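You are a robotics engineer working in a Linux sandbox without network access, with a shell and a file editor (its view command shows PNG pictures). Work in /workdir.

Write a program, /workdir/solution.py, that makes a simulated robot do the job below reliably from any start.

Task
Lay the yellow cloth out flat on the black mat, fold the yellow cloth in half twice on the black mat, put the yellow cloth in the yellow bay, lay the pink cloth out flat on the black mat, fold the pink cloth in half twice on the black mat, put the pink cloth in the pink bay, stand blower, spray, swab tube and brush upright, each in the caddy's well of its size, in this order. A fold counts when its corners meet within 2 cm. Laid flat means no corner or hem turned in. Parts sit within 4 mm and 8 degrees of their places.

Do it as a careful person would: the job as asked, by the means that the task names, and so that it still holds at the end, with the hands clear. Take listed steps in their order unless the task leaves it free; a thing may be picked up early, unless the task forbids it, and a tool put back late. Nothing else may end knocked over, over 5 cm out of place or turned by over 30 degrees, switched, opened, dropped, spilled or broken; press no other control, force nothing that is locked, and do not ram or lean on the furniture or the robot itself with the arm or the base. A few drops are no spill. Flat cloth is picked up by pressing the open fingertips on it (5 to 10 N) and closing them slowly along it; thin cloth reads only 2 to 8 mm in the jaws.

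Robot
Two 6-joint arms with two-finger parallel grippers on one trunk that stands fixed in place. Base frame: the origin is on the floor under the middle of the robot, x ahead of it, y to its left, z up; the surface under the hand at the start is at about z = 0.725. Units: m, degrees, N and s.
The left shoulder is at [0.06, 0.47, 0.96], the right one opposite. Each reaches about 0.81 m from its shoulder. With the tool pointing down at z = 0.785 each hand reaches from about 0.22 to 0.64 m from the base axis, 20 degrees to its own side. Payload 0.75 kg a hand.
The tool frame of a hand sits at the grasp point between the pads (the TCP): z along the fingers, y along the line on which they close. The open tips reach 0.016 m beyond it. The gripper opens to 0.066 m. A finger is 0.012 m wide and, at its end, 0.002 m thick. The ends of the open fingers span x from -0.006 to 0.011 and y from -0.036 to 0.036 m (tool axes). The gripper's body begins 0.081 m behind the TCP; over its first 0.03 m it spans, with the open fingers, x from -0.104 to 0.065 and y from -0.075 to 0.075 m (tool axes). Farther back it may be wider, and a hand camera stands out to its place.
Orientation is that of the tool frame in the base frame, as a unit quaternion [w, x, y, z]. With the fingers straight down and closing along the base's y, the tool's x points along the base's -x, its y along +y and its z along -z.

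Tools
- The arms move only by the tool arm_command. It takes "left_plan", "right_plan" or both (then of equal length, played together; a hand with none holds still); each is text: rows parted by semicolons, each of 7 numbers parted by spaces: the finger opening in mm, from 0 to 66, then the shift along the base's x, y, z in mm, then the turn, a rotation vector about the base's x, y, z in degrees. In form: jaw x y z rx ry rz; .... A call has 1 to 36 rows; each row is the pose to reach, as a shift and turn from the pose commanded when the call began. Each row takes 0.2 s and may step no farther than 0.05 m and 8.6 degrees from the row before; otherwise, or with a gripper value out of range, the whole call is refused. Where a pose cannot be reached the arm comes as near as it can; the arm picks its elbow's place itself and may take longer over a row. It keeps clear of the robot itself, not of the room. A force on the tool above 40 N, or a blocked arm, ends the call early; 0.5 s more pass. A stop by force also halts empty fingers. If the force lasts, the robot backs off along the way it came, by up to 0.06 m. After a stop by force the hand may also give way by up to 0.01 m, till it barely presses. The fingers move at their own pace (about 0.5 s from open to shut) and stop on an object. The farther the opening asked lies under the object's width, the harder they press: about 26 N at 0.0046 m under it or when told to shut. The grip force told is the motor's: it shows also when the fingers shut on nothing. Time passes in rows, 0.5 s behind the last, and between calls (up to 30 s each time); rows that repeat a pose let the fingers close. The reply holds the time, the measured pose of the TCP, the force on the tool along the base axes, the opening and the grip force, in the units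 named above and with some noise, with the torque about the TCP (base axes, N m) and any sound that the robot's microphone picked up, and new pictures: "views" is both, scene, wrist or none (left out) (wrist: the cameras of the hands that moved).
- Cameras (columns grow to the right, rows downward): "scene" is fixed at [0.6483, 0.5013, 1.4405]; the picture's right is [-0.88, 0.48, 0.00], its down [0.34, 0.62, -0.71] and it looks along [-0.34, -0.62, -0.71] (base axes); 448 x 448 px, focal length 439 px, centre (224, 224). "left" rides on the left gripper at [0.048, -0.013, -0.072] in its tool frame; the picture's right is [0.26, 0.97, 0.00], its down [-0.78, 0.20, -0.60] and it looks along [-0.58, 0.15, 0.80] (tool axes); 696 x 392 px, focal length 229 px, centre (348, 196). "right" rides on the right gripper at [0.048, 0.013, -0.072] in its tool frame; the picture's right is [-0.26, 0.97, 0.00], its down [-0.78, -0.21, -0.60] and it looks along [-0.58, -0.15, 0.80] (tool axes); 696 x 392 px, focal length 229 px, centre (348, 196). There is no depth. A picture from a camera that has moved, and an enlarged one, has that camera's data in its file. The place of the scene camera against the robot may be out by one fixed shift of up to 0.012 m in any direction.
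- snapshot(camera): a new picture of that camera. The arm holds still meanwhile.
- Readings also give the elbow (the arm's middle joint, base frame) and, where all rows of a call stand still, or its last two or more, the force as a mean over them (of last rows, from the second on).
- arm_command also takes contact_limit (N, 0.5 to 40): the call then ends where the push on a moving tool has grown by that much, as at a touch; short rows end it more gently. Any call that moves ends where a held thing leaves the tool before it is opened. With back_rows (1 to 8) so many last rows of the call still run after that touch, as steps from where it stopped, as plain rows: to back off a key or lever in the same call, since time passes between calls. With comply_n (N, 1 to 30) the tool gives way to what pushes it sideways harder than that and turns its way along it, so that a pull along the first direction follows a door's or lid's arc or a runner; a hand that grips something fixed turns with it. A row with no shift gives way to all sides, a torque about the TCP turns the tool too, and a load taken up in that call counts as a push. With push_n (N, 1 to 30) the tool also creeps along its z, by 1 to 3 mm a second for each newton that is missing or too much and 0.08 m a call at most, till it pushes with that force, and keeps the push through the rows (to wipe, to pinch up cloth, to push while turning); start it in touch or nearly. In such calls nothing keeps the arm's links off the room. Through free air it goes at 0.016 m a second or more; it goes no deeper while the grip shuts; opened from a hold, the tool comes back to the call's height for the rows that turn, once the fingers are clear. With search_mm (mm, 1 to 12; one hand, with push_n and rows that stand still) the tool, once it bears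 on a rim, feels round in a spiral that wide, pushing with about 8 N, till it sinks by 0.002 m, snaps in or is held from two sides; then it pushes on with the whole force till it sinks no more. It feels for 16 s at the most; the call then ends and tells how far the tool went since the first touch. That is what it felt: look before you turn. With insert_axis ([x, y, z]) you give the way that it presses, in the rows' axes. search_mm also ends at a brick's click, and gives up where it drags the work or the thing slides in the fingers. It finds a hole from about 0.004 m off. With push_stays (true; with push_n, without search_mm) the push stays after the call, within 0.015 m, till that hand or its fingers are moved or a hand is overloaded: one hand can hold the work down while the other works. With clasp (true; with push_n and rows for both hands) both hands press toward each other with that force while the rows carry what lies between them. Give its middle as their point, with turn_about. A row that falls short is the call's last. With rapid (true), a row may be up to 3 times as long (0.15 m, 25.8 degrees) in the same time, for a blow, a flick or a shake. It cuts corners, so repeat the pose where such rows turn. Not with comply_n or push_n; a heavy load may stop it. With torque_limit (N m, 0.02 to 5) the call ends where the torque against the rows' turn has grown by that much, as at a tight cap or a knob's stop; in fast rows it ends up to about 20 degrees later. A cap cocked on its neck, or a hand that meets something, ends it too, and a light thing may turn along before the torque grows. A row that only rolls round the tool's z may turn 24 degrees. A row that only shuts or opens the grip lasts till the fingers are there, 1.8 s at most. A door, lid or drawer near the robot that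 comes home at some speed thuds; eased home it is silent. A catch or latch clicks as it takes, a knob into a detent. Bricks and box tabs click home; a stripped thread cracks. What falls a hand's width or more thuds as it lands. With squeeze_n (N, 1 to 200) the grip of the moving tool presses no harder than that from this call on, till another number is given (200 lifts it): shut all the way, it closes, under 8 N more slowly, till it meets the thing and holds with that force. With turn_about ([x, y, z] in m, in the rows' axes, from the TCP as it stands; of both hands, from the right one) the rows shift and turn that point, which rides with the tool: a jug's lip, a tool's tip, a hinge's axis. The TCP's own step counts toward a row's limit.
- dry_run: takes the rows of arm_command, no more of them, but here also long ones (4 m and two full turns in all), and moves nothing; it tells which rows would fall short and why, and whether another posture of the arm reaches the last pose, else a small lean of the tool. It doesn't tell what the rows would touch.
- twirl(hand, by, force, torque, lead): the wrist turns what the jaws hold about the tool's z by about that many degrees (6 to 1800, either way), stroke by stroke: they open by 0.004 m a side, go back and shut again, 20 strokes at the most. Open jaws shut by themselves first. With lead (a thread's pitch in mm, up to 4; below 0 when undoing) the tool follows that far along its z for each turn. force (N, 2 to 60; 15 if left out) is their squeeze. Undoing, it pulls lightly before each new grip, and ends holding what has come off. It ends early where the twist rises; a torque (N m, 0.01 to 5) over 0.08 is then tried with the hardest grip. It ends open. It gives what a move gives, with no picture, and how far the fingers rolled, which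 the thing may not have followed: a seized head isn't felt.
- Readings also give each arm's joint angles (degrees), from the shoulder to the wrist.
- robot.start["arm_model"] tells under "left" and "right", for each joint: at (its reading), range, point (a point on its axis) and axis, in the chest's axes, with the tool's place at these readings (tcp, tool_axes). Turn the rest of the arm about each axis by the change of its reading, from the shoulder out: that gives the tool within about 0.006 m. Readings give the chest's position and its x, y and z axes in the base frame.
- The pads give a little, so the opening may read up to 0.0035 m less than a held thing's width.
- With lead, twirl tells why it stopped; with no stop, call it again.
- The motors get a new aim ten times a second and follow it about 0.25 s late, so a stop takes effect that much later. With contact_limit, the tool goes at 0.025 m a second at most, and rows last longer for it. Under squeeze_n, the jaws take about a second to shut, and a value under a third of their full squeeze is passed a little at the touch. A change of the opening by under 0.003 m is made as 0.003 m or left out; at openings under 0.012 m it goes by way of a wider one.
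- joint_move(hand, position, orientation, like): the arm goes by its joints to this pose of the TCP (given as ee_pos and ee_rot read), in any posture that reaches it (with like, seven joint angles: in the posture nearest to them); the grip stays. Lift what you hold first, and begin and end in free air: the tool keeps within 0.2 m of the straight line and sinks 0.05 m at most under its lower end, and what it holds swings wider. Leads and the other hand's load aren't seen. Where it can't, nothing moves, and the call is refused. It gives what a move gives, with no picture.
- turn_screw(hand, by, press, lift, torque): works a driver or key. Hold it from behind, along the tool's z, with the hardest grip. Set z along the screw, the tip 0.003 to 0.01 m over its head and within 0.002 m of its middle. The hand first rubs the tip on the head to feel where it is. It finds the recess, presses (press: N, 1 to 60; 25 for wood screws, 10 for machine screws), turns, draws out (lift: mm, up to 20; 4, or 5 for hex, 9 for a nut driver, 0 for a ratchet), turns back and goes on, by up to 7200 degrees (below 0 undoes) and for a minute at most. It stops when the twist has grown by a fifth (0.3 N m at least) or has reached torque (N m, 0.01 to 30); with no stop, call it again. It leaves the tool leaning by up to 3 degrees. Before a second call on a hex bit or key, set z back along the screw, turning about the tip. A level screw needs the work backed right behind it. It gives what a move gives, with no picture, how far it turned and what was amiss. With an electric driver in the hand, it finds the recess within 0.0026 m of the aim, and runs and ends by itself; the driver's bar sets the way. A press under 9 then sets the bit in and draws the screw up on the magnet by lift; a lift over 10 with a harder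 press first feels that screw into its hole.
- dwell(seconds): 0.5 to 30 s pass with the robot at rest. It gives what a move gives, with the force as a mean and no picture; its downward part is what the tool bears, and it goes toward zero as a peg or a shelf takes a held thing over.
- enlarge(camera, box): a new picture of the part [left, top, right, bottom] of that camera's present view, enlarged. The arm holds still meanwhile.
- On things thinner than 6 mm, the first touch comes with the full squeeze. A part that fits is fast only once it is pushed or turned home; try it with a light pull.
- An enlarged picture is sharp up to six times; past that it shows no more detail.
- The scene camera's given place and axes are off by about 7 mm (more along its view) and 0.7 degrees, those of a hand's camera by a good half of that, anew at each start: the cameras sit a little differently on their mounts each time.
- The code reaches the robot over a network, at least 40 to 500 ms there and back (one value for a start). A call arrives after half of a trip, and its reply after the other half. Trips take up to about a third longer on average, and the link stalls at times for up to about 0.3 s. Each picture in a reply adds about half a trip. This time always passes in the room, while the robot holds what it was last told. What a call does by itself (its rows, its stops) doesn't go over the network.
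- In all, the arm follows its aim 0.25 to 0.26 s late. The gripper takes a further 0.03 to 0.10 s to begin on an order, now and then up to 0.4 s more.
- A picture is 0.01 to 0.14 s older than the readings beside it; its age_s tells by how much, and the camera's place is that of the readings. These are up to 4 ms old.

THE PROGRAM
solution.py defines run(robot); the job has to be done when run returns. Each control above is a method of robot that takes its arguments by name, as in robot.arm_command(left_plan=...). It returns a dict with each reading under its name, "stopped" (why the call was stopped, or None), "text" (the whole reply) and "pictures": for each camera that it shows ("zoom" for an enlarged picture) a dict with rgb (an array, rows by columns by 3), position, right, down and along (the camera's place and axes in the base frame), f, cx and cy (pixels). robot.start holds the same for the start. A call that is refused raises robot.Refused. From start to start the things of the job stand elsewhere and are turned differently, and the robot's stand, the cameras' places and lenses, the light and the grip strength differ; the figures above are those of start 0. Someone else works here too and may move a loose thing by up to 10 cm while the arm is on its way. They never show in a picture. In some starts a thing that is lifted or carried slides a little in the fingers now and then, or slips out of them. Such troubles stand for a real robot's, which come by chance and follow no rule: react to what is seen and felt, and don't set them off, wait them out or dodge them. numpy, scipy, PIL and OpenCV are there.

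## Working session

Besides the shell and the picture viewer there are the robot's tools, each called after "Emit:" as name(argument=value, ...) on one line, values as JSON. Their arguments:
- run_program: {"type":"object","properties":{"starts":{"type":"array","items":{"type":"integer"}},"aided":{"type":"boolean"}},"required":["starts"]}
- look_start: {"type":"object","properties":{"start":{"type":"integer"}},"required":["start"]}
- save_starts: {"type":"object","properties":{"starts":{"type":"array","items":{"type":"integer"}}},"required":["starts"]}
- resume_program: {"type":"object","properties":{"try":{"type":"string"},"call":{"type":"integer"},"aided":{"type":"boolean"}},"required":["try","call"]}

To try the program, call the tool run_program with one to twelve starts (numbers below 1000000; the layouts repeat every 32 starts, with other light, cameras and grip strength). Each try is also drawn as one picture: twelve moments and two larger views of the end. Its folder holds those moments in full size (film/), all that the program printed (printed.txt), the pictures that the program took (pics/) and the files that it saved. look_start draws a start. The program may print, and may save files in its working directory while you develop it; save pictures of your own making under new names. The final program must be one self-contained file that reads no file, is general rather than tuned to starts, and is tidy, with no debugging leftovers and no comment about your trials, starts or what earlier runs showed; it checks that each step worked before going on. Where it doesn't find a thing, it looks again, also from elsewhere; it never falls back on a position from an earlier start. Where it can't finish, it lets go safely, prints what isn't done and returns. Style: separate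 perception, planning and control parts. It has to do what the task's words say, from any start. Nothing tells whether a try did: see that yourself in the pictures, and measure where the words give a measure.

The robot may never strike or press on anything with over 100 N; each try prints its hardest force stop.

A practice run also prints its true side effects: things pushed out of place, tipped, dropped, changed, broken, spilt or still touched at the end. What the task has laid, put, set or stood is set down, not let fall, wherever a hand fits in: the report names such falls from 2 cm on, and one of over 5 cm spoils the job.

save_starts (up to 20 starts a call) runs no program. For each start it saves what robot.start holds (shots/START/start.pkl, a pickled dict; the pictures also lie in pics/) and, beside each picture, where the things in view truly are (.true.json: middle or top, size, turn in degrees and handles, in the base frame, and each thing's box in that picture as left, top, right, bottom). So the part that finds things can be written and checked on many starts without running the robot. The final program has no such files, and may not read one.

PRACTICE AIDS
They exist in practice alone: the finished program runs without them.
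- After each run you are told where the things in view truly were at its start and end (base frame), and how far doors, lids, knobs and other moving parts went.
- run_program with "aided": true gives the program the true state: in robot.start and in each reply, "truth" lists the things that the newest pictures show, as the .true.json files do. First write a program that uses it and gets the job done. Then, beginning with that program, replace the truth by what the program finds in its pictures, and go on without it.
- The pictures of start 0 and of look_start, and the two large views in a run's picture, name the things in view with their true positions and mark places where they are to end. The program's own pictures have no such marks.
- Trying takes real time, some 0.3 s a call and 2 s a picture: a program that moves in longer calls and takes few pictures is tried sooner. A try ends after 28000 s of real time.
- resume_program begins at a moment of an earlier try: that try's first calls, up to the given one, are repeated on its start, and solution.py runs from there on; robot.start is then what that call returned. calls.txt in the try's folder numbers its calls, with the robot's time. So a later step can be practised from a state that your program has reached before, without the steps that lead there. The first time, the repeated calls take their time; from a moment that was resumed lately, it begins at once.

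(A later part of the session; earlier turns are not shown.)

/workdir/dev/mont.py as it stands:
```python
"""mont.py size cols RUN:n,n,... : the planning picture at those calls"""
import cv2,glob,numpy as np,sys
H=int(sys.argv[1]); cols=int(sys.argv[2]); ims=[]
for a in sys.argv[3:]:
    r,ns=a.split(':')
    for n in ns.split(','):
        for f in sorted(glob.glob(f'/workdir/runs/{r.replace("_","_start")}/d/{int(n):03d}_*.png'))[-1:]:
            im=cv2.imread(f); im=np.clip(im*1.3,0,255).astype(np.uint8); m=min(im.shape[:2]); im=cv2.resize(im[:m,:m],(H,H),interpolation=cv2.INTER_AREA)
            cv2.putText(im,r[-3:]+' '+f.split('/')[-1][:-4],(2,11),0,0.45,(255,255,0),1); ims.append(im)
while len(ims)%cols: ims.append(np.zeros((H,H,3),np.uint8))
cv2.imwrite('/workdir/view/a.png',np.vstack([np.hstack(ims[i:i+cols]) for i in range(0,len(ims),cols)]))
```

Emit:
run_program(starts=[700,701,702,703,704,705,706,707,708,709,710,711], aided=true)

```text
start 700: the program ran to its end; ended at 438 s after 253 calls; force stops 0; side effects: none; picture: runs/074_start700/film.png
truly, at the start (base frame, m): yellow cloth middle [0.483, 0.14, 0.74], its own corners [[0.381, 0.099, 0.726], [0.451, 0.147, 0.726], [0.557, 0.076, 0.727], [0.478, 0.23, 0.727]], 29% lying open; black mat top [0.45, -0.1, 0.727], turned -90.0 degrees; yellow bay top [0.396, -0.37, 0.729], turned -90.0 degrees; pink cloth middle [0.42, 0.264, 0.741], its own corners [[0.429, 0.337, 0.726], [0.504, 0.282, 0.726], [0.403, 0.32, 0.729], [0.329, 0.294, 0.726]], 27% lying open; pink bay top [0.564, -0.37, 0.729], turned -90.0 degrees; air blower middle [0.356, -0.563, 0.777], turned -52.0 degrees; screen spray middle [0.432, -0.567, 0.777], turned -119.0 degrees; swab tube middle [0.59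, -0.552, 0.764], turned 88.0 degrees; dusting brush middle [0.652, -0.549, 0.769], turned -124.0 degrees; cleaning caddy middle [0.48, -0.395, 0.739], turned -90.0 degrees
truly, at the end (base frame, m): yellow cloth middle [0.459, -0.072, 0.73], its own corners [[0.367, -0.188, 0.728], [0.514, -0.192, 0.731], [0.53, 0.032, 0.73], [0.378, 0.048, 0.728]], 78% lying open; black mat top [0.45, -0.1, 0.727], turned -90.0 degrees; yellow bay top [0.396, -0.37, 0.729], turned -90.0 degrees; pink cloth middle [0.42, 0.264, 0.741], its own corners [[0.429, 0.337, 0.726], [0.506, 0.282, 0.726], [0.403, 0.322, 0.729], [0.329, 0.294, 0.726]], 27% lying open; pink bay top [0.564, -0.37, 0.729], turned -90.0 degrees; air blower middle [0.356, -0.563, 0.777], turned -52.0 degrees; screen spray middle [0.432, -0.567, 0.777], turned -119.0 degrees; swab tube middle [0.59, -0.552, 0.764], turned 88.0 degrees; dusting brush middle [0.652, -0.549, 0.769], turned -124.0 degrees; cleaning caddy middle [0.48, -0.395, 0.739], turned -90.0 degrees; cooling fan middle [0.562, 0.461, 0.763], turned -90.0 degrees; boot stick middle [0.52, 0.458, 0.753], turned -90.0 degrees; dust filter middle [0.6, 0.5, 0.761], turned -90.0 degrees; card rack middle [0.54, 0.5, 0.738], turned -90.0 degrees; array drive middle [0.365, 0.473, 0.783], turned -90.0 degrees

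start 701: the program ran to its end; ended at 482 s after 255 calls; force stops 0; side effects: none; picture: runs/074_start701/film.png
truly, at the start (base frame, m): yellow cloth middle [0.433, 0.09, 0.74], its own corners [[0.331, 0.049, 0.726], [0.401, 0.097, 0.726], [0.507, 0.026, 0.727], [0.428, 0.18, 0.727]], 29% lying open; black mat top [0.4, -0.15, 0.727], turned -90.0 degrees; yellow bay top [0.346, -0.42, 0.729], turned -90.0 degrees; pink cloth middle [0.37, 0.213, 0.741], its own corners [[0.379, 0.287, 0.726], [0.454, 0.232, 0.726], [0.353, 0.27, 0.729], [0.279, 0.244, 0.726]], 27% lying open; pink bay top [0.514, -0.42, 0.729], turned -90.0 degrees; air blower middle [0.282, -0.565, 0.777], turned -90.0 degrees; screen spray middle [0.382, -0.632, 0.777], turned 98.0 degrees; swab tube middle [0.304, -0.615, 0.764], turned -79.0 degrees; dusting brush middle [0.564, -0.601, 0.769], turned -81.0 degrees; cleaning caddy middle [0.43, -0.446, 0.739], turned -90.0 degrees
truly, at the end (base frame, m): yellow cloth middle [0.403, -0.063, 0.739], its own corners [[0.385, -0.027, 0.729], [0.462, -0.186, 0.737], [0.358, -0.084, 0.732], [0.308, 0.062, 0.73]], 40% lying open; black mat top [0.4, -0.15, 0.727], turned -90.0 degrees; yellow bay top [0.346, -0.42, 0.729], turned -90.0 degrees; pink cloth middle [0.37, 0.214, 0.741], its own corners [[0.379, 0.287, 0.726], [0.454, 0.232, 0.726], [0.352, 0.269, 0.729], [0.279, 0.243, 0.726]], 27% lying open; pink bay top [0.514, -0.42, 0.729], turned -90.0 degrees; air blower middle [0.282, -0.565, 0.777], turned -90.0 degrees; screen spray middle [0.382, -0.632, 0.777], turned 98.0 degrees; swab tube middle [0.304, -0.615, 0.764], turned -79.0 degrees; dusting brush middle [0.564, -0.601, 0.769], turned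 -81.0 degrees; cleaning caddy middle [0.43, -0.446, 0.739], turned -90.0 degrees; array drive middle [0.315, 0.479, 0.783], turned -90.0 degrees; array drive middle [0.315, 0.507, 0.783], turned -90.0 degrees; array drive middle [0.315, 0.451, 0.783], turned -90.0 degrees; array drive middle [0.315, 0.423, 0.783], turned -90.0 degrees; controller card middle [0.468, 0.488, 0.76], turned -90.0 degrees; memory module middle [0.434, 0.491, 0.748], turned -90.0 degrees

start 702: the program ran to its end; ended at 540 s after 352 calls; force stops 0; side effects: none; picture: runs/074_start702/film.png
truly, at the start (base frame, m): yellow cloth middle [0.483, 0.14, 0.74], its own corners [[0.381, 0.099, 0.726], [0.451, 0.147, 0.726], [0.557, 0.076, 0.727], [0.478, 0.23, 0.727]], 29% lying open; black mat top [0.45, -0.1, 0.727], turned -90.0 degrees; yellow bay top [0.396, -0.37, 0.729], turned -90.0 degrees; pink cloth middle [0.42, 0.264, 0.741], its own corners [[0.429, 0.337, 0.726], [0.504, 0.282, 0.726], [0.403, 0.32, 0.729], [0.329, 0.294, 0.726]], 27% lying open; pink bay top [0.564, -0.37, 0.729], turned -90.0 degrees; air blower middle [0.474, -0.566, 0.777], turned -111.0 degrees; screen spray middle [0.364, -0.559, 0.777], turned 29.0 degrees; swab tube middle [0.632, -0.584, 0.764], turned -65.0 degrees; dusting brush middle [0.577, -0.544, 0.769], turned -125.0 degrees
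truly, at the end (base frame, m): yellow cloth middle [0.388, -0.075, 0.733], its own corners [[0.423, -0.206, 0.733], [0.426, -0.19, 0.747], [0.449, 0.027, 0.741], [0.47, 0.023, 0.728]], 42% lying open; black mat top [0.45, -0.1, 0.727], turned -90.0 degrees; yellow bay top [0.396, -0.37, 0.729], turned -90.0 degrees; pink cloth middle [0.42, 0.263, 0.741], its own corners [[0.429, 0.337, 0.726], [0.511, 0.279, 0.726], [0.404, 0.32, 0.729], [0.329, 0.294, 0.726]], 27% lying open; pink bay top [0.564, -0.37, 0.729], turned -90.0 degrees; air blower middle [0.474, -0.566, 0.777], turned -111.0 degrees; screen spray middle [0.364, -0.559, 0.777], turned 29.0 degrees; swab tube middle [0.632, -0.584, 0.764], turned -65.0 degrees; dusting brush middle [0.577, -0.544, 0.769], turned -125.0 degrees; array drive middle [0.365, 0.473, 0.783], turned -90.0 degrees; array drive middle [0.365, 0.501, 0.783], turned -90.0 degrees; array drive middle [0.365, 0.529, 0.783], turned -90.0 degrees; array drive middle [0.365, 0.557, 0.783], turned -90.0 degrees; drive rack middle [0.365, 0.515, 0.74], turned -90.0 degrees; controller card middle [0.518, 0.538, 0.76], turned -90.0 degrees; cooling fan middle [0.562, 0.461, 0.763], turned -90.0 degrees

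start 703: the program ran to its end; ended at 538 s after 292 calls; force stops 0; side effects: none; picture: runs/074_start703/film.png
truly, at the start (base frame, m): yellow cloth middle [0.483, 0.14, 0.74], its own corners [[0.381, 0.099, 0.726], [0.451, 0.147, 0.726], [0.557, 0.076, 0.727], [0.478, 0.23, 0.727]], 29% lying open; black mat top [0.45, -0.1, 0.727], turned -90.0 degrees; yellow bay top [0.396, -0.37, 0.729], turned -90.0 degrees; pink cloth middle [0.42, 0.264, 0.741], its own corners [[0.429, 0.337, 0.726], [0.504, 0.282, 0.726], [0.403, 0.32, 0.729], [0.329, 0.294, 0.726]], 27% lying open; pink bay top [0.564, -0.37, 0.729], turned -90.0 degrees; air blower middle [0.473, -0.577, 0.777], turned 167.0 degrees; screen spray middle [0.382, -0.57, 0.777], turned 168.0 degrees; swab tube middle [0.698, -0.529, 0.764], turned 138.0 degrees; dusting brush middle [0.583, -0.534, 0.769], turned -87.0 degrees; cleaning caddy middle [0.48, -0.395, 0.739], turned -90.0 degrees; array drive middle [0.365, 0.473, 0.783], turned -90.0 degrees
truly, at the end (base frame, m): yellow cloth middle [0.402, -0.151, 0.734], its own corners [[0.447, -0.257, 0.733], [0.438, -0.038, 0.746], [0.455, -0.031, 0.728], [0.442, -0.283, 0.726]], 41% lying open; black mat top [0.45, -0.1, 0.727], turned -90.0 degrees; yellow bay top [0.396, -0.37, 0.729], turned -90.0 degrees; pink cloth middle [0.42, 0.264, 0.741], its own corners [[0.429, 0.337, 0.726], [0.504, 0.282, 0.726], [0.403, 0.32, 0.729], [0.329, 0.294, 0.726]], 27% lying open; pink bay top [0.564, -0.37, 0.729], turned -90.0 degrees; air blower middle [0.473, -0.577, 0.777], turned 167.0 degrees; screen spray middle [0.382, -0.57, 0.777], turned 168.0 degrees; swab tube middle [0.698, -0.529, 0.764], turned 138.0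 degrees; dusting brush middle [0.583, -0.534, 0.769], turned -87.0 degrees; array drive middle [0.365, 0.501, 0.783], turned -90.0 degrees; array drive middle [0.365, 0.473, 0.783], turned -90.0 degrees; array drive middle [0.365, 0.529, 0.783], turned -90.0 degrees; array drive middle [0.365, 0.557, 0.783], turned -90.0 degrees; drive rack middle [0.365, 0.515, 0.74], turned -90.0 degrees

start 704: the program ran to its end; ended at 528 s after 291 calls; force stops 0; side effects: none; picture: runs/074_start704/film.png
truly, at the start (base frame, m): yellow cloth middle [0.483, 0.14, 0.74], its own corners [[0.381, 0.099, 0.726], [0.451, 0.147, 0.726], [0.557, 0.076, 0.727], [0.478, 0.23, 0.727]], 29% lying open; black mat top [0.45, -0.1, 0.727], turned -90.0 degrees; yellow bay top [0.396, -0.37, 0.729], turned -90.0 degrees; pink cloth middle [0.42, 0.263, 0.741], its own corners [[0.429, 0.337, 0.726], [0.504, 0.282, 0.726], [0.403, 0.32, 0.729], [0.329, 0.294, 0.726]], 27% lying open; pink bay top [0.564, -0.37, 0.729], turned -90.0 degrees; air blower middle [0.353, -0.566, 0.777], turned 75.0 degrees; screen spray middle [0.422, -0.59, 0.777], turned 162.0 degrees; swab tube middle [0.586, -0.548, 0.764], turned 168.0 degrees; dusting brush middle [0.493, -0.572, 0.769], turned -78.0 degrees; cleaning caddy middle [0.48, -0.396, 0.739], turned -90.0 degrees
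truly, at the end (base frame, m): yellow cloth middle [0.412, -0.071, 0.734], its own corners [[0.465, 0.038, 0.755], [0.467, -0.177, 0.739], [0.458, -0.2, 0.734], [0.465, 0.045, 0.728]], 42% lying open; black mat top [0.45, -0.1, 0.727], turned -90.0 degrees; yellow bay top [0.396, -0.37, 0.729], turned -90.0 degrees; pink cloth middle [0.42, 0.263, 0.741], its own corners [[0.429, 0.337, 0.726], [0.504, 0.282, 0.726], [0.403, 0.32, 0.729], [0.329, 0.294, 0.726]], 27% lying open; pink bay top [0.564, -0.37, 0.729], turned -90.0 degrees; air blower middle [0.353, -0.566, 0.777], turned 75.0 degrees; screen spray middle [0.422, -0.59, 0.777], turned 162.0 degrees; swab tube middle [0.586, -0.548, 0.764], turned 168.0 degrees; dusting brush middle [0.493, -0.572, 0.769], turned -78.0 degrees; array drive middle [0.365, 0.473, 0.783], turned -90.0 degrees; array drive middle [0.365, 0.501, 0.783], turned -90.0 degrees; array drive middle [0.365, 0.529, 0.783], turned -90.0 degrees; array drive middle [0.365, 0.557, 0.783], turned -90.0 degrees; drive rack middle [0.365, 0.515, 0.74], turned -90.0 degrees; array chassis middle [0.515, 0.75, 0.799], turned -90.0 degrees

start 705: the program ran to its end; ended at 420 s after 259 calls; force stops 0; side effects: none; picture: runs/074_start705/film.png
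truly, at the start (base frame, m): yellow cloth middle [0.483, 0.14, 0.74], its own corners [[0.381, 0.099, 0.726], [0.451, 0.147, 0.726], [0.557, 0.076, 0.727], [0.478, 0.23, 0.727]], 29% lying open; black mat top [0.45, -0.1, 0.727], turned -90.0 degrees; yellow bay top [0.396, -0.37, 0.729], turned -90.0 degrees; pink cloth middle [0.42, 0.263, 0.741], its own corners [[0.429, 0.337, 0.726], [0.504, 0.282, 0.726], [0.403, 0.32, 0.729], [0.329, 0.294, 0.726]], 27% lying open; pink bay top [0.564, -0.37, 0.729], turned -90.0 degrees; air blower middle [0.328, -0.587, 0.777], turned 1.0 degrees; screen spray middle [0.409, -0.573, 0.777], turned 152.0 degrees; swab tube middle [0.716, -0.471, 0.764], turned -161.0 degrees; dusting brush middle [0.51, -0.543, 0.769], turned -119.0 degrees; cleaning caddy middle [0.48, -0.396, 0.739], turned -90.0 degrees
truly, at the end (base frame, m): yellow cloth middle [0.44, -0.078, 0.73], its own corners [[0.521, -0.203, 0.73], [0.51, 0.04, 0.739], [0.347, 0.052, 0.728], [0.356, -0.203, 0.734]], 79% lying open; black mat top [0.45, -0.1, 0.727], turned -90.0 degrees; yellow bay top [0.396, -0.37, 0.729], turned -90.0 degrees; pink cloth middle [0.42, 0.263, 0.741], its own corners [[0.429, 0.337, 0.726], [0.51, 0.28, 0.726], [0.404, 0.32, 0.729], [0.329, 0.294, 0.726]], 27% lying open; pink bay top [0.564, -0.37, 0.729], turned -90.0 degrees; air blower middle [0.328, -0.587, 0.777], turned 1.0 degrees; screen spray middle [0.409, -0.573, 0.777], turned 152.0 degrees; swab tube middle [0.716, -0.471, 0.764], turned -161.0 degrees; dusting brush middle [0.51, -0.543, 0.769], turned -119.0 degrees; cleaning caddy middle [0.48, -0.396, 0.739], turned -90.0 degrees; array drive middle [0.365, 0.473, 0.783], turned -90.0 degrees; memory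 module middle [0.484, 0.459, 0.748], turned -90.0 degrees; boot stick middle [0.52, 0.458, 0.753], turned -90.0 degrees; cooling fan middle [0.562, 0.461, 0.763], turned -90.0 degrees; drive rack middle [0.365, 0.515, 0.74], turned -90.0 degrees; card rack middle [0.54, 0.5, 0.738], turned -90.0 degrees

start 706: the program ran to its end; ended at 390 s after 238 calls; force stops 1, the hardest at 42 N; side effects: none; picture: runs/074_start706/film.png
truly, at the start (base frame, m): yellow cloth middle [0.483, 0.14, 0.74], its own corners [[0.381, 0.099, 0.726], [0.451, 0.147, 0.726], [0.557, 0.076, 0.727], [0.478, 0.23, 0.727]], 29% lying open; black mat top [0.45, -0.1, 0.727], turned -90.0 degrees; yellow bay top [0.396, -0.37, 0.729], turned -90.0 degrees; pink cloth middle [0.42, 0.264, 0.741], its own corners [[0.429, 0.337, 0.726], [0.504, 0.282, 0.726], [0.403, 0.32, 0.729], [0.329, 0.294, 0.726]], 27% lying open; pink bay top [0.564, -0.37, 0.729], turned -90.0 degrees; air blower middle [0.284, -0.579, 0.777], turned 137.0 degrees; screen spray middle [0.378, -0.569, 0.777], turned 165.0 degrees; swab tube middle [0.73, -0.476, 0.764], turned 42.0 degrees; dusting brush middle [0.448, -0.547, 0.769], turned -101.0 degrees; cleaning caddy middle [0.48, -0.395, 0.739], turned -90.0 degrees
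truly, at the end (base frame, m): yellow cloth middle [0.454, -0.074, 0.731], its own corners [[0.528, -0.206, 0.731], [0.35, -0.187, 0.736], [0.372, 0.058, 0.728], [0.563, 0.043, 0.754]], 82% lying open; black mat top [0.45, -0.1, 0.727], turned -90.0 degrees; yellow bay top [0.396, -0.37, 0.729], turned -90.0 degrees; pink cloth middle [0.42, 0.264, 0.741], its own corners [[0.429, 0.337, 0.726], [0.504, 0.282, 0.726], [0.403, 0.32, 0.729], [0.329, 0.294, 0.726]], 27% lying open; pink bay top [0.564, -0.37, 0.729], turned -90.0 degrees; air blower middle [0.284, -0.579, 0.777], turned 137.0 degrees; screen spray middle [0.378, -0.569, 0.777], turned 165.0 degrees; swab tube middle [0.73, -0.476, 0.764], turned 42.0 degrees; dusting brush middle [0.448, -0.547, 0.769], turned -101.0 degrees; cleaning caddy middle [0.48, -0.395, 0.739], turned -90.0 degrees; cooling fan middle [0.562, 0.461, 0.763], turned -90.0 degrees; dust filter middle [0.6, 0.5, 0.761], turned -90.0 degrees; card rack middle [0.54, 0.5, 0.738], turned -90.0 degrees

start 707: the program ran to its end; ended at 449 s after 237 calls; force stops 1, the hardest at 42 N; side effects: none; picture: runs/074_start707/film.png
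truly, at the start (base frame, m): yellow cloth middle [0.483, 0.14, 0.74], its own corners [[0.381, 0.099, 0.726], [0.451, 0.147, 0.726], [0.557, 0.076, 0.727], [0.478, 0.23, 0.727]], 29% lying open; black mat top [0.45, -0.1, 0.727], turned -90.0 degrees; yellow bay top [0.396, -0.37, 0.729], turned -90.0 degrees; pink cloth middle [0.42, 0.263, 0.741], its own corners [[0.429, 0.337, 0.726], [0.504, 0.282, 0.726], [0.403, 0.32, 0.729], [0.329, 0.294, 0.726]], 27% lying open; pink bay top [0.564, -0.37, 0.729], turned -90.0 degrees; air blower middle [0.331, -0.576, 0.777], turned 41.0 degrees; screen spray middle [0.593, -0.548, 0.777], turned -101.0 degrees; swab tube middle [0.405, -0.57, 0.764], turned -145.0 degrees; dusting brush middle [0.66, -0.549, 0.769], turned -128.0 degrees; cleaning caddy middle [0.48, -0.396, 0.739], turned -90.0 degrees
truly, at the end (base frame, m): yellow cloth middle [0.456, -0.079, 0.73], its own corners [[0.37, -0.204, 0.728], [0.537, -0.204, 0.746], [0.527, 0.046, 0.73], [0.369, 0.037, 0.728]], 78% lying open; black mat top [0.45, -0.1, 0.727], turned -90.0 degrees; yellow bay top [0.396, -0.37, 0.729], turned -90.0 degrees; pink cloth middle [0.42, 0.263, 0.741], its own corners [[0.429, 0.337, 0.726], [0.504, 0.282, 0.726], [0.403, 0.32, 0.729], [0.329, 0.294, 0.726]], 27% lying open; pink bay top [0.564, -0.37, 0.729], turned -90.0 degrees; air blower middle [0.331, -0.576, 0.777], turned 41.0 degrees; screen spray middle [0.593, -0.548, 0.777], turned -101.0 degrees; swab tube middle [0.405, -0.57, 0.764], turned -145.0 degrees; dusting brush middle [0.66, -0.549, 0.769], turned -128.0 degrees; cleaning caddy middle [0.48, -0.396, 0.739], turned -90.0 degrees; cooling fan middle [0.562, 0.461, 0.763], turned -90.0 degrees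; dust filter middle [0.6, 0.5, 0.761], turned -90.0 degrees; card rack middle [0.54, 0.5, 0.738], turned -90.0 degrees; array drive middle [0.365, 0.473, 0.783], turned -90.0 degrees

start 708: the program ran to its end; ended at 482 s after 245 calls; force stops 0; side effects: none; picture: runs/074_start708/film.png
truly, at the start (base frame, m): yellow cloth middle [0.483, 0.14, 0.74], its own corners [[0.381, 0.099, 0.726], [0.451, 0.147, 0.726], [0.557, 0.076, 0.727], [0.478, 0.23, 0.727]], 29% lying open; black mat top [0.45, -0.1, 0.727], turned -90.0 degrees; yellow bay top [0.396, -0.37, 0.729], turned -90.0 degrees; pink cloth middle [0.42, 0.263, 0.741], its own corners [[0.429, 0.337, 0.726], [0.504, 0.282, 0.726], [0.403, 0.32, 0.729], [0.329, 0.294, 0.726]], 27% lying open; pink bay top [0.564, -0.37, 0.729], turned -90.0 degrees; air blower middle [0.316, -0.568, 0.777], turned 101.0 degrees; screen spray middle [0.408, -0.573, 0.777], turned 87.0 degrees; swab tube middle [0.505, -0.566, 0.764], turned 52.0 degrees; dusting brush middle [0.576, -0.544, 0.769], turned -102.0 degrees; cleaning caddy middle [0.48, -0.396, 0.739], turned -90.0 degrees
truly, at the end (base frame, m): yellow cloth middle [0.456, -0.086, 0.73], its own corners [[0.579, -0.205, 0.738], [0.363, -0.168, 0.728], [0.343, 0.035, 0.728], [0.561, 0.043, 0.743]], 89% lying open; black mat top [0.45, -0.1, 0.727], turned -90.0 degrees; yellow bay top [0.396, -0.37, 0.729], turned -90.0 degrees; pink cloth middle [0.42, 0.263, 0.741], its own corners [[0.429, 0.337, 0.726], [0.504, 0.282, 0.726], [0.403, 0.32, 0.729], [0.329, 0.294, 0.726]], 27% lying open; pink bay top [0.564, -0.37, 0.729], turned -90.0 degrees; air blower middle [0.316, -0.568, 0.777], turned 101.0 degrees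; screen spray middle [0.408, -0.573, 0.777], turned 87.0 degrees; swab tube middle [0.505, -0.566, 0.764], turned 52.0 degrees; dusting brush middle [0.576, -0.544, 0.769], turned -102.0 degrees; cleaning caddy middle [0.48, -0.396, 0.739], turned -90.0 degrees; cooling fan middle [0.562, 0.461, 0.763], turned -90.0 degrees; boot stick middle [0.52, 0.458, 0.753], turned -90.0 degrees; memory module middle [0.484, 0.459, 0.748], turned -90.0 degrees; dust filter middle [0.6, 0.5, 0.761], turned -90.0 degrees; card rack middle [0.54, 0.5, 0.738], turned -90.0 degrees; array drive middle [0.365, 0.473, 0.783], turned -90.0 degrees

start 709: the program ran to its end; ended at 368 s after 214 calls; force stops 0; side effects: kit cloth yellow is still touched; picture: runs/074_start709/film.png
truly, at the start (base frame, m): yellow cloth middle [0.483, 0.14, 0.74], its own corners [[0.381, 0.099, 0.726], [0.451, 0.147, 0.726], [0.557, 0.076, 0.727], [0.478, 0.23, 0.727]], 29% lying open; black mat top [0.45, -0.1, 0.727], turned -90.0 degrees; yellow bay top [0.396, -0.37, 0.729], turned -90.0 degrees; pink cloth middle [0.42, 0.263, 0.741], its own corners [[0.429, 0.337, 0.726], [0.504, 0.282, 0.726], [0.403, 0.32, 0.729], [0.329, 0.294, 0.726]], 27% lying open; pink bay top [0.564, -0.37, 0.729], turned -90.0 degrees; air blower middle [0.338, -0.562, 0.777], turned -101.0 degrees; screen spray middle [0.689, -0.55, 0.777], turned -173.0 degrees; swab tube middle [0.424, -0.583, 0.764], turned -47.0 degrees; dusting brush middle [0.569, -0.572, 0.769], turned -64.0 degrees
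truly, at the end (base frame, m): yellow cloth middle [0.517, 0.01, 0.753], its own corners [[0.387, -0.105, 0.73], [0.436, 0.136, 0.726], [0.566, 0.1, 0.867], [0.64, -0.083, 0.727]], 75% lying open; black mat top [0.45, -0.1, 0.727], turned -90.0 degrees; yellow bay top [0.396, -0.37, 0.729], turned -90.0 degrees; pink cloth middle [0.42, 0.263, 0.741], its own corners [[0.429, 0.337, 0.726], [0.504, 0.282, 0.726], [0.403, 0.32, 0.729], [0.329, 0.294, 0.726]], 27% lying open; pink bay top [0.564, -0.37, 0.729], turned -90.0 degrees; air blower middle [0.338, -0.562, 0.777], turned -101.0 degrees; screen spray middle [0.689, -0.55, 0.777], turned -173.0 degrees; swab tube middle [0.424, -0.583, 0.764], turned -47.0 degrees; dusting brush middle [0.569, -0.572, 0.769], turned -64.0 degrees; cleaning caddy middle [0.48, -0.396, 0.739], turned -90.0 degrees; cooling fan middle [0.562, 0.461, 0.763], turned -90.0 degrees; boot stick middle [0.52, 0.458, 0.753], turned -90.0 degrees; dust filter middle [0.6, 0.5, 0.761], turned -90.0 degrees; card rack middle [0.54, 0.5, 0.738], turned -90.0 degrees; array drive middle [0.365, 0.473, 0.783], turned -90.0 degrees

start 710: the program ran to its end; ended at 474 s after 290 calls; force stops 0; side effects: none; picture: runs/074_start710/film.png
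truly, at the start (base frame, m): yellow cloth middle [0.483, 0.14, 0.74], its own corners [[0.381, 0.099, 0.726], [0.451, 0.147, 0.726], [0.557, 0.076, 0.727], [0.478, 0.23, 0.727]], 29% lying open; black mat top [0.45, -0.1, 0.727], turned -90.0 degrees; yellow bay top [0.396, -0.37, 0.729], turned -90.0 degrees; pink cloth middle [0.42, 0.264, 0.741], its own corners [[0.429, 0.337, 0.726], [0.504, 0.282, 0.726], [0.403, 0.32, 0.729], [0.329, 0.294, 0.726]], 27% lying open; pink bay top [0.564, -0.37, 0.729], turned -90.0 degrees; air blower middle [0.478, -0.556, 0.777], turned 17.0 degrees; screen spray middle [0.333, -0.579, 0.777], turned 79.0 degrees; swab tube middle [0.284, -0.59, 0.764], turned -89.0 degrees; dusting brush middle [0.423, -0.568, 0.769], turned -57.0 degrees; cleaning caddy middle [0.48, -0.395, 0.739], turned -90.0 degrees
truly, at the end (base frame, m): yellow cloth middle [0.417, -0.047, 0.737], its own corners [[0.459, -0.215, 0.728], [0.48, -0.052, 0.74], [0.386, 0.126, 0.729], [0.393, -0.035, 0.728]], 45% lying open; black mat top [0.45, -0.1, 0.727], turned -90.0 degrees; yellow bay top [0.396, -0.37, 0.729], turned -90.0 degrees; pink cloth middle [0.419, 0.263, 0.74], its own corners [[0.429, 0.337, 0.726], [0.504, 0.282, 0.726], [0.402, 0.319, 0.729], [0.298, 0.263, 0.726]], 29% lying open; pink bay top [0.564, -0.37, 0.729], turned -90.0 degrees; air blower middle [0.478, -0.556, 0.777], turned 17.0 degrees; screen spray middle [0.333, -0.579, 0.777], turned 79.0 degrees; swab tube middle [0.284, -0.59, 0.764], turned -89.0 degrees; dusting brush middle [0.423, -0.568, 0.769], turned -57.0 degrees; cleaning caddy middle [0.48, -0.395, 0.739], turned -90.0 degrees; array drive middle [0.365, 0.501, 0.783], turned -90.0 degrees;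 array drive middle [0.365, 0.473, 0.783], turned -90.0 degrees; array drive middle [0.365, 0.529, 0.783], turned -90.0 degrees; array drive middle [0.365, 0.557, 0.783], turned -90.0 degrees; drive rack middle [0.365, 0.515, 0.74], turned -90.0 degrees; memory module middle [0.484, 0.459, 0.748], turned -90.0 degrees

start 711: the program ran to its end; ended at 401 s after 242 calls; force stops 1, the hardest at 40 N; side effects: none; picture: runs/074_start711/film.png
truly, at the start (base frame, m): yellow cloth middle [0.433, 0.14, 0.74], its own corners [[0.331, 0.099, 0.726], [0.401, 0.147, 0.726], [0.507, 0.076, 0.727], [0.428, 0.23, 0.727]], 29% lying open; black mat top [0.4, -0.1, 0.727], turned -90.0 degrees; yellow bay top [0.346, -0.37, 0.729], turned -90.0 degrees; pink cloth middle [0.37, 0.264, 0.741], its own corners [[0.379, 0.337, 0.726], [0.454, 0.282, 0.726], [0.353, 0.32, 0.729], [0.279, 0.294, 0.726]], 27% lying open; pink bay top [0.514, -0.37, 0.729], turned -90.0 degrees; air blower middle [0.264, -0.557, 0.777], turned -145.0 degrees; screen spray middle [0.36, -0.562, 0.777], turned 160.0 degrees; swab tube middle [0.445, -0.564, 0.764], turned 55.0 degrees; dusting brush middle [0.517, -0.583, 0.769], turned -94.0 degrees; cleaning caddy middle [0.43, -0.395, 0.739], turned -90.0 degrees
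truly, at the end (base frame, m): yellow cloth middle [0.447, -0.074, 0.732], its own corners [[0.348, -0.193, 0.728], [0.512, -0.205, 0.73], [0.526, 0.043, 0.73], [0.36, 0.057, 0.728]], 78% lying open; black mat top [0.4, -0.1, 0.727], turned -90.0 degrees; yellow bay top [0.346, -0.37, 0.729], turned -90.0 degrees; pink cloth middle [0.37, 0.264, 0.741], its own corners [[0.379, 0.337, 0.726], [0.454, 0.282, 0.726], [0.353, 0.32, 0.729], [0.279, 0.294, 0.726]], 27% lying open; air blower middle [0.264, -0.557, 0.777], turned -145.0 degrees; screen spray middle [0.36, -0.562, 0.777], turned 160.0 degrees; swab tube middle [0.445, -0.564, 0.764], turned 55.0 degrees; cleaning caddy middle [0.43, -0.395, 0.739], turned -90.0 degrees; cooling fan middle [0.512, 0.461, 0.763], turned -90.0 degrees; card rack middle [0.49, 0.5, 0.738], turned -90.0 degrees
```

```bash
cd /workdir; python3 dev/tr.py 074; grep -h SAMPLE runs/074*/dbg.txt | cut -d' ' -f4- | sort
```

```text
700  44:y28>D(0.9) 59:y42>H(3.4,2.2)o 78:y82>H(2.8,2.5)n 99:y89>H(2.5,2.5)n 119:y81>H(2.8,2.5)n 143:y82>H(2.5,2.5)n 164:y79>H(2.5,2.2)n 186:y82>H(2.8,2.5)n 211:y78>H(2.8,2.2)n 235:y80>H(2.5,6.2)n UNFINISHED
701  44:y28>R(3.2,1.8)o 69:y33>D(3.6) 85:y47>H(1.7,1.7)n 111:y91>R(1.7,2.1)o 135:y96>Hmiss 150:y92>H(4.1,2.9)n 172:y93>H(2.7,2.7)n 195:y90>H(3.6,7.1)n 217:y81>H(8.8,3.1)n 241:y73>D(2.2) UNFINISHED
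702  44:y28>R(2.8,2.8)o 69:y40>R(4.2,3.4)o 85:y28>R(2.0,3.4)o 105:y44>Rmiss 118:y45>R(1.7,2.0)o 137:y82>H(1.7,8.1)n 158:y96s 171:y96>FOLD1 188:y48[[2,6,2],[-6,10,16]] 205:y48[[2,4,3],[0,18,21]] 223:y45[[0,0,0],[0,16,18]] 241:y45[[0,0,0],[3,10,14]] 260:y48[[0,0,0],[7,15,14]] 277:y45[[0,0,0],[5,18,12]] 297:y45[[0,0,0],[4,15,16]] 317:y43[[3,19,16],[-24,-5,11]] 335:y42[[2,14,13],[-24,-3,11]] 352:y42[[3,16,14],[-21,4,13]]
703  44:y28>R(3.5,3.0)o 67:y46>R(2.2,3.5)o 90:y61>H(1.6,1.6)n 116:y98>H(2.4,2.4)n 136:y98s 148:y98>FOLD1 165:y51[[-11,-3,16],[-11,-14,20]] 181:y46[[-12,-13,20],[-5,26,11]] 201:y44[[-11,-13,19],[-3,25,10]] 215:y46[[-13,-9,20],[-17,24,4]] 238:y45[[-11,5,19],[-12,25,4]] 255:y46[[-13,-2,19],[1,24,4]] 273:y42[[-15,-6,18],[7,25,6]] 292:y41[[-17,-7,18],[5,26,7]]
704  44:y28>R(3.4,2.9)o 66:y39>R(2.0,2.7)o 87:y95>Hmiss 99:y94>H(2.0,6.4)n 121:y84>H(2.2,2.0)n 145:y96ss 166:y97>FOLD1 183:y48[[3,4,4],[5,1,17]] 203:y47[[1,5,5],[5,1,17]] 222:y46[[4,9,4],[-2,6,13]] 242:y48[[-3,2,14],[-5,6,14]] 256:y48[[2,5,11],[8,1,16]] 272:y44[[0,-6,27],[1,27,8]] 291:y42[[9,23,5],[0,-7,27]]
705  44:y28>R(6.1,2.5)o 68:y41>R(1.3,1.7)o 89:y76>H(2.7,2.3)n 115:y91>H(2.3,1.7)n 140:y90>H(2.5,2.3)n 164:y93>H(2.3,2.5)n 184:y81>H(2.5,2.5)n 206:y83>H(2.5,2.3)n 225:y80>H(1.5,2.5)n 249:y78>Hmiss UNFINISHED
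706  44:y28>R(6.1,2.7)o 65:y37>Rmiss 78:y39>R(2.7,4.2)o 96:y72>Rmiss 108:y71>H(1.7,7.4)n 132:y95>H(2.3,1.5)n 155:y95>H!F(2.5,2.1)n 176:y97>H(2.1,2.1)n 200:y86>H(2.3,2.5)n 220:y80>H(8.0,2.5)n UNFINISHED
707  44:y28>R(3.6,2.9)o 66:y48>Rmiss 79:y47>R(2.6,8.1)o 99:y85>Hmiss 111:y80>H(2.0,3.2)n 131:y89>H(2.9,2.9)n 150:y86>H(2.5,2.0)n 174:y93>H!F(2.3,2.7)n 196:y79>H(9.7,3.0)n 218:y87>H(8.6,8.6)n UNFINISHED
708  44:y28>R(3.7,8.2)o 69:y54>R(3.4,1.8)o 89:y59>Hmiss 102:y56>H(3.2,2.6)!lefto 119:y40>R(2.7,2.9)!lefto 147:y46>H(2.2,2.7)o 168:y86>R(2.6,2.4)o 187:y80>R(1.8,2.4)o 205:y86>R(2.6,2.6)o 225:y82>H(2.6,3.4)n UNFINISHED
709  44:y28>R(4.2,3.6)o 67:y40>Rmiss 81:y39>Rmiss 92:y40>R(2.6,2.4)o 112:y47>Rmiss 124:y46>R(1.4,2.2)o 143:y56>Hmiss 155:y54>R(1.2,2.2)o 175:y67>R(1.8,1.8)o 192:y78>H(2.4,1.8)n UNFINISHED
710 !reach!reach 89:y28>R(2.5,3.7)o 113:y41>R(3.4,3.3)o 133:y37>H(3.0,2.9)o 157:y46>Rmiss 171:y44>R(1.9,3.2)o 190:y92>H(2.9,1.9)!lefto 212:y42>R(1.8,3.0)o 232:y40>R(1.8,4.0)o 252:y44>R(1.9,2.5)o 276:y75>D(2.5) UNFINISHED
711  44:y28>R(4.8,3.6)o 68:y46>R(0.8,2.4)miss 81:y46>R(2.0,2.8)o 101:y79>Rmiss 116:y76>H(2.4,2.8)n 138:y85>H(1.6,1.6)n 161:y91>H(2.8,2.0)n 182:y83>H!Fmiss 199:y83>H(3.2,3.2)n 221:y89>H(4.0,2.4)n UNFINISHED
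0 side 1 right lean 1 tilt 13.4 went 2.1 w 4.1 2.7 bare 35.0
0 side 1 right lean 12 tilt 11.8 went -1.7 w 3.4 1.7 bare 16.0
0 side 1 right lean 8 tilt 11.8 went -0.4 w 2.5 2.5 bare 40.0
0 side 2 left lean 1 tilt 12.3 went 14.6 w 2.9 2.9 bare 40.0
1 side 1 right lean 0 tilt 4.3 went 3.0 w 2.4 2.4 bare 28.0
1 side 1 right lean 0 tilt 4.3 went 7.5 w 2.7 2.5 bare 38.0
1 side 1 right lean 1 tilt 4.3 went 5.6 w 3.4 3.4 bare 30.0
2 side 0 right lean 0 tilt 5.8 went 6.9 w 2.2 2.2 bare 22.0
2 side 0 right lean 0 tilt 6.3 went 7.5 w 2.8 2.8 bare 32.0
2 side 1 right lean 0 tilt 5.8 went 1.7 w 1.6 1.6 bare 9.0
2 side 1 right lean 16 tilt 5.7 went -1.8 w 7.3 2.2 bare 32.0
3 side 0 right lean 0 tilt 3.6 went 16.9 w 7.6 2.7 bare 18.0
3 side 0 right lean 0 tilt 3.6 went 21.6 w 2.4 2.4 bare 40.0
3 side 1 right lean 0 tilt 3.3 went 9.2 w 2.7 2.7 bare 40.0
3 side 2 left lean 0 tilt 3.6 went 17.0 w 6.2 2.8 bare 40.0
3 side 2 left lean 1 tilt 3.7 went 23.3 w 3.4 3.4 bare 25.0
4 side 0 right lean 0 tilt 7.9 went 9.7 w 3.1 2.9 bare 23.0
4 side 0 right lean 1 tilt 7.2 went 9.2 w 2.9 2.9 bare 40.0
4 side 1 right lean 0 tilt 7.1 went -0.5 w 7.3 2.2 bare 26.0
4 side 1 right lean 0 tilt 7.3 went 1.5 w 7.6 2.2 bare 40.0
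4 side 2 left lean 0 tilt 7.7 went 11.7 w 3.0 2.7 bare 19.0
4 side 2 right lean 0 tilt 6.7 went 0.8 w 6.2 2.4 bare 36.0
```

```bash
cd /workdir; python3 dev/mont.py 240 6 074_700:78,99,119,143,164,186 074_705:89,115,140,164,184,206 074_706:108,132,155,176,200,220 074_707:99,111,131,150,174,196 074_711:116,138,161,182,199,221
```

```text
(no output)
```

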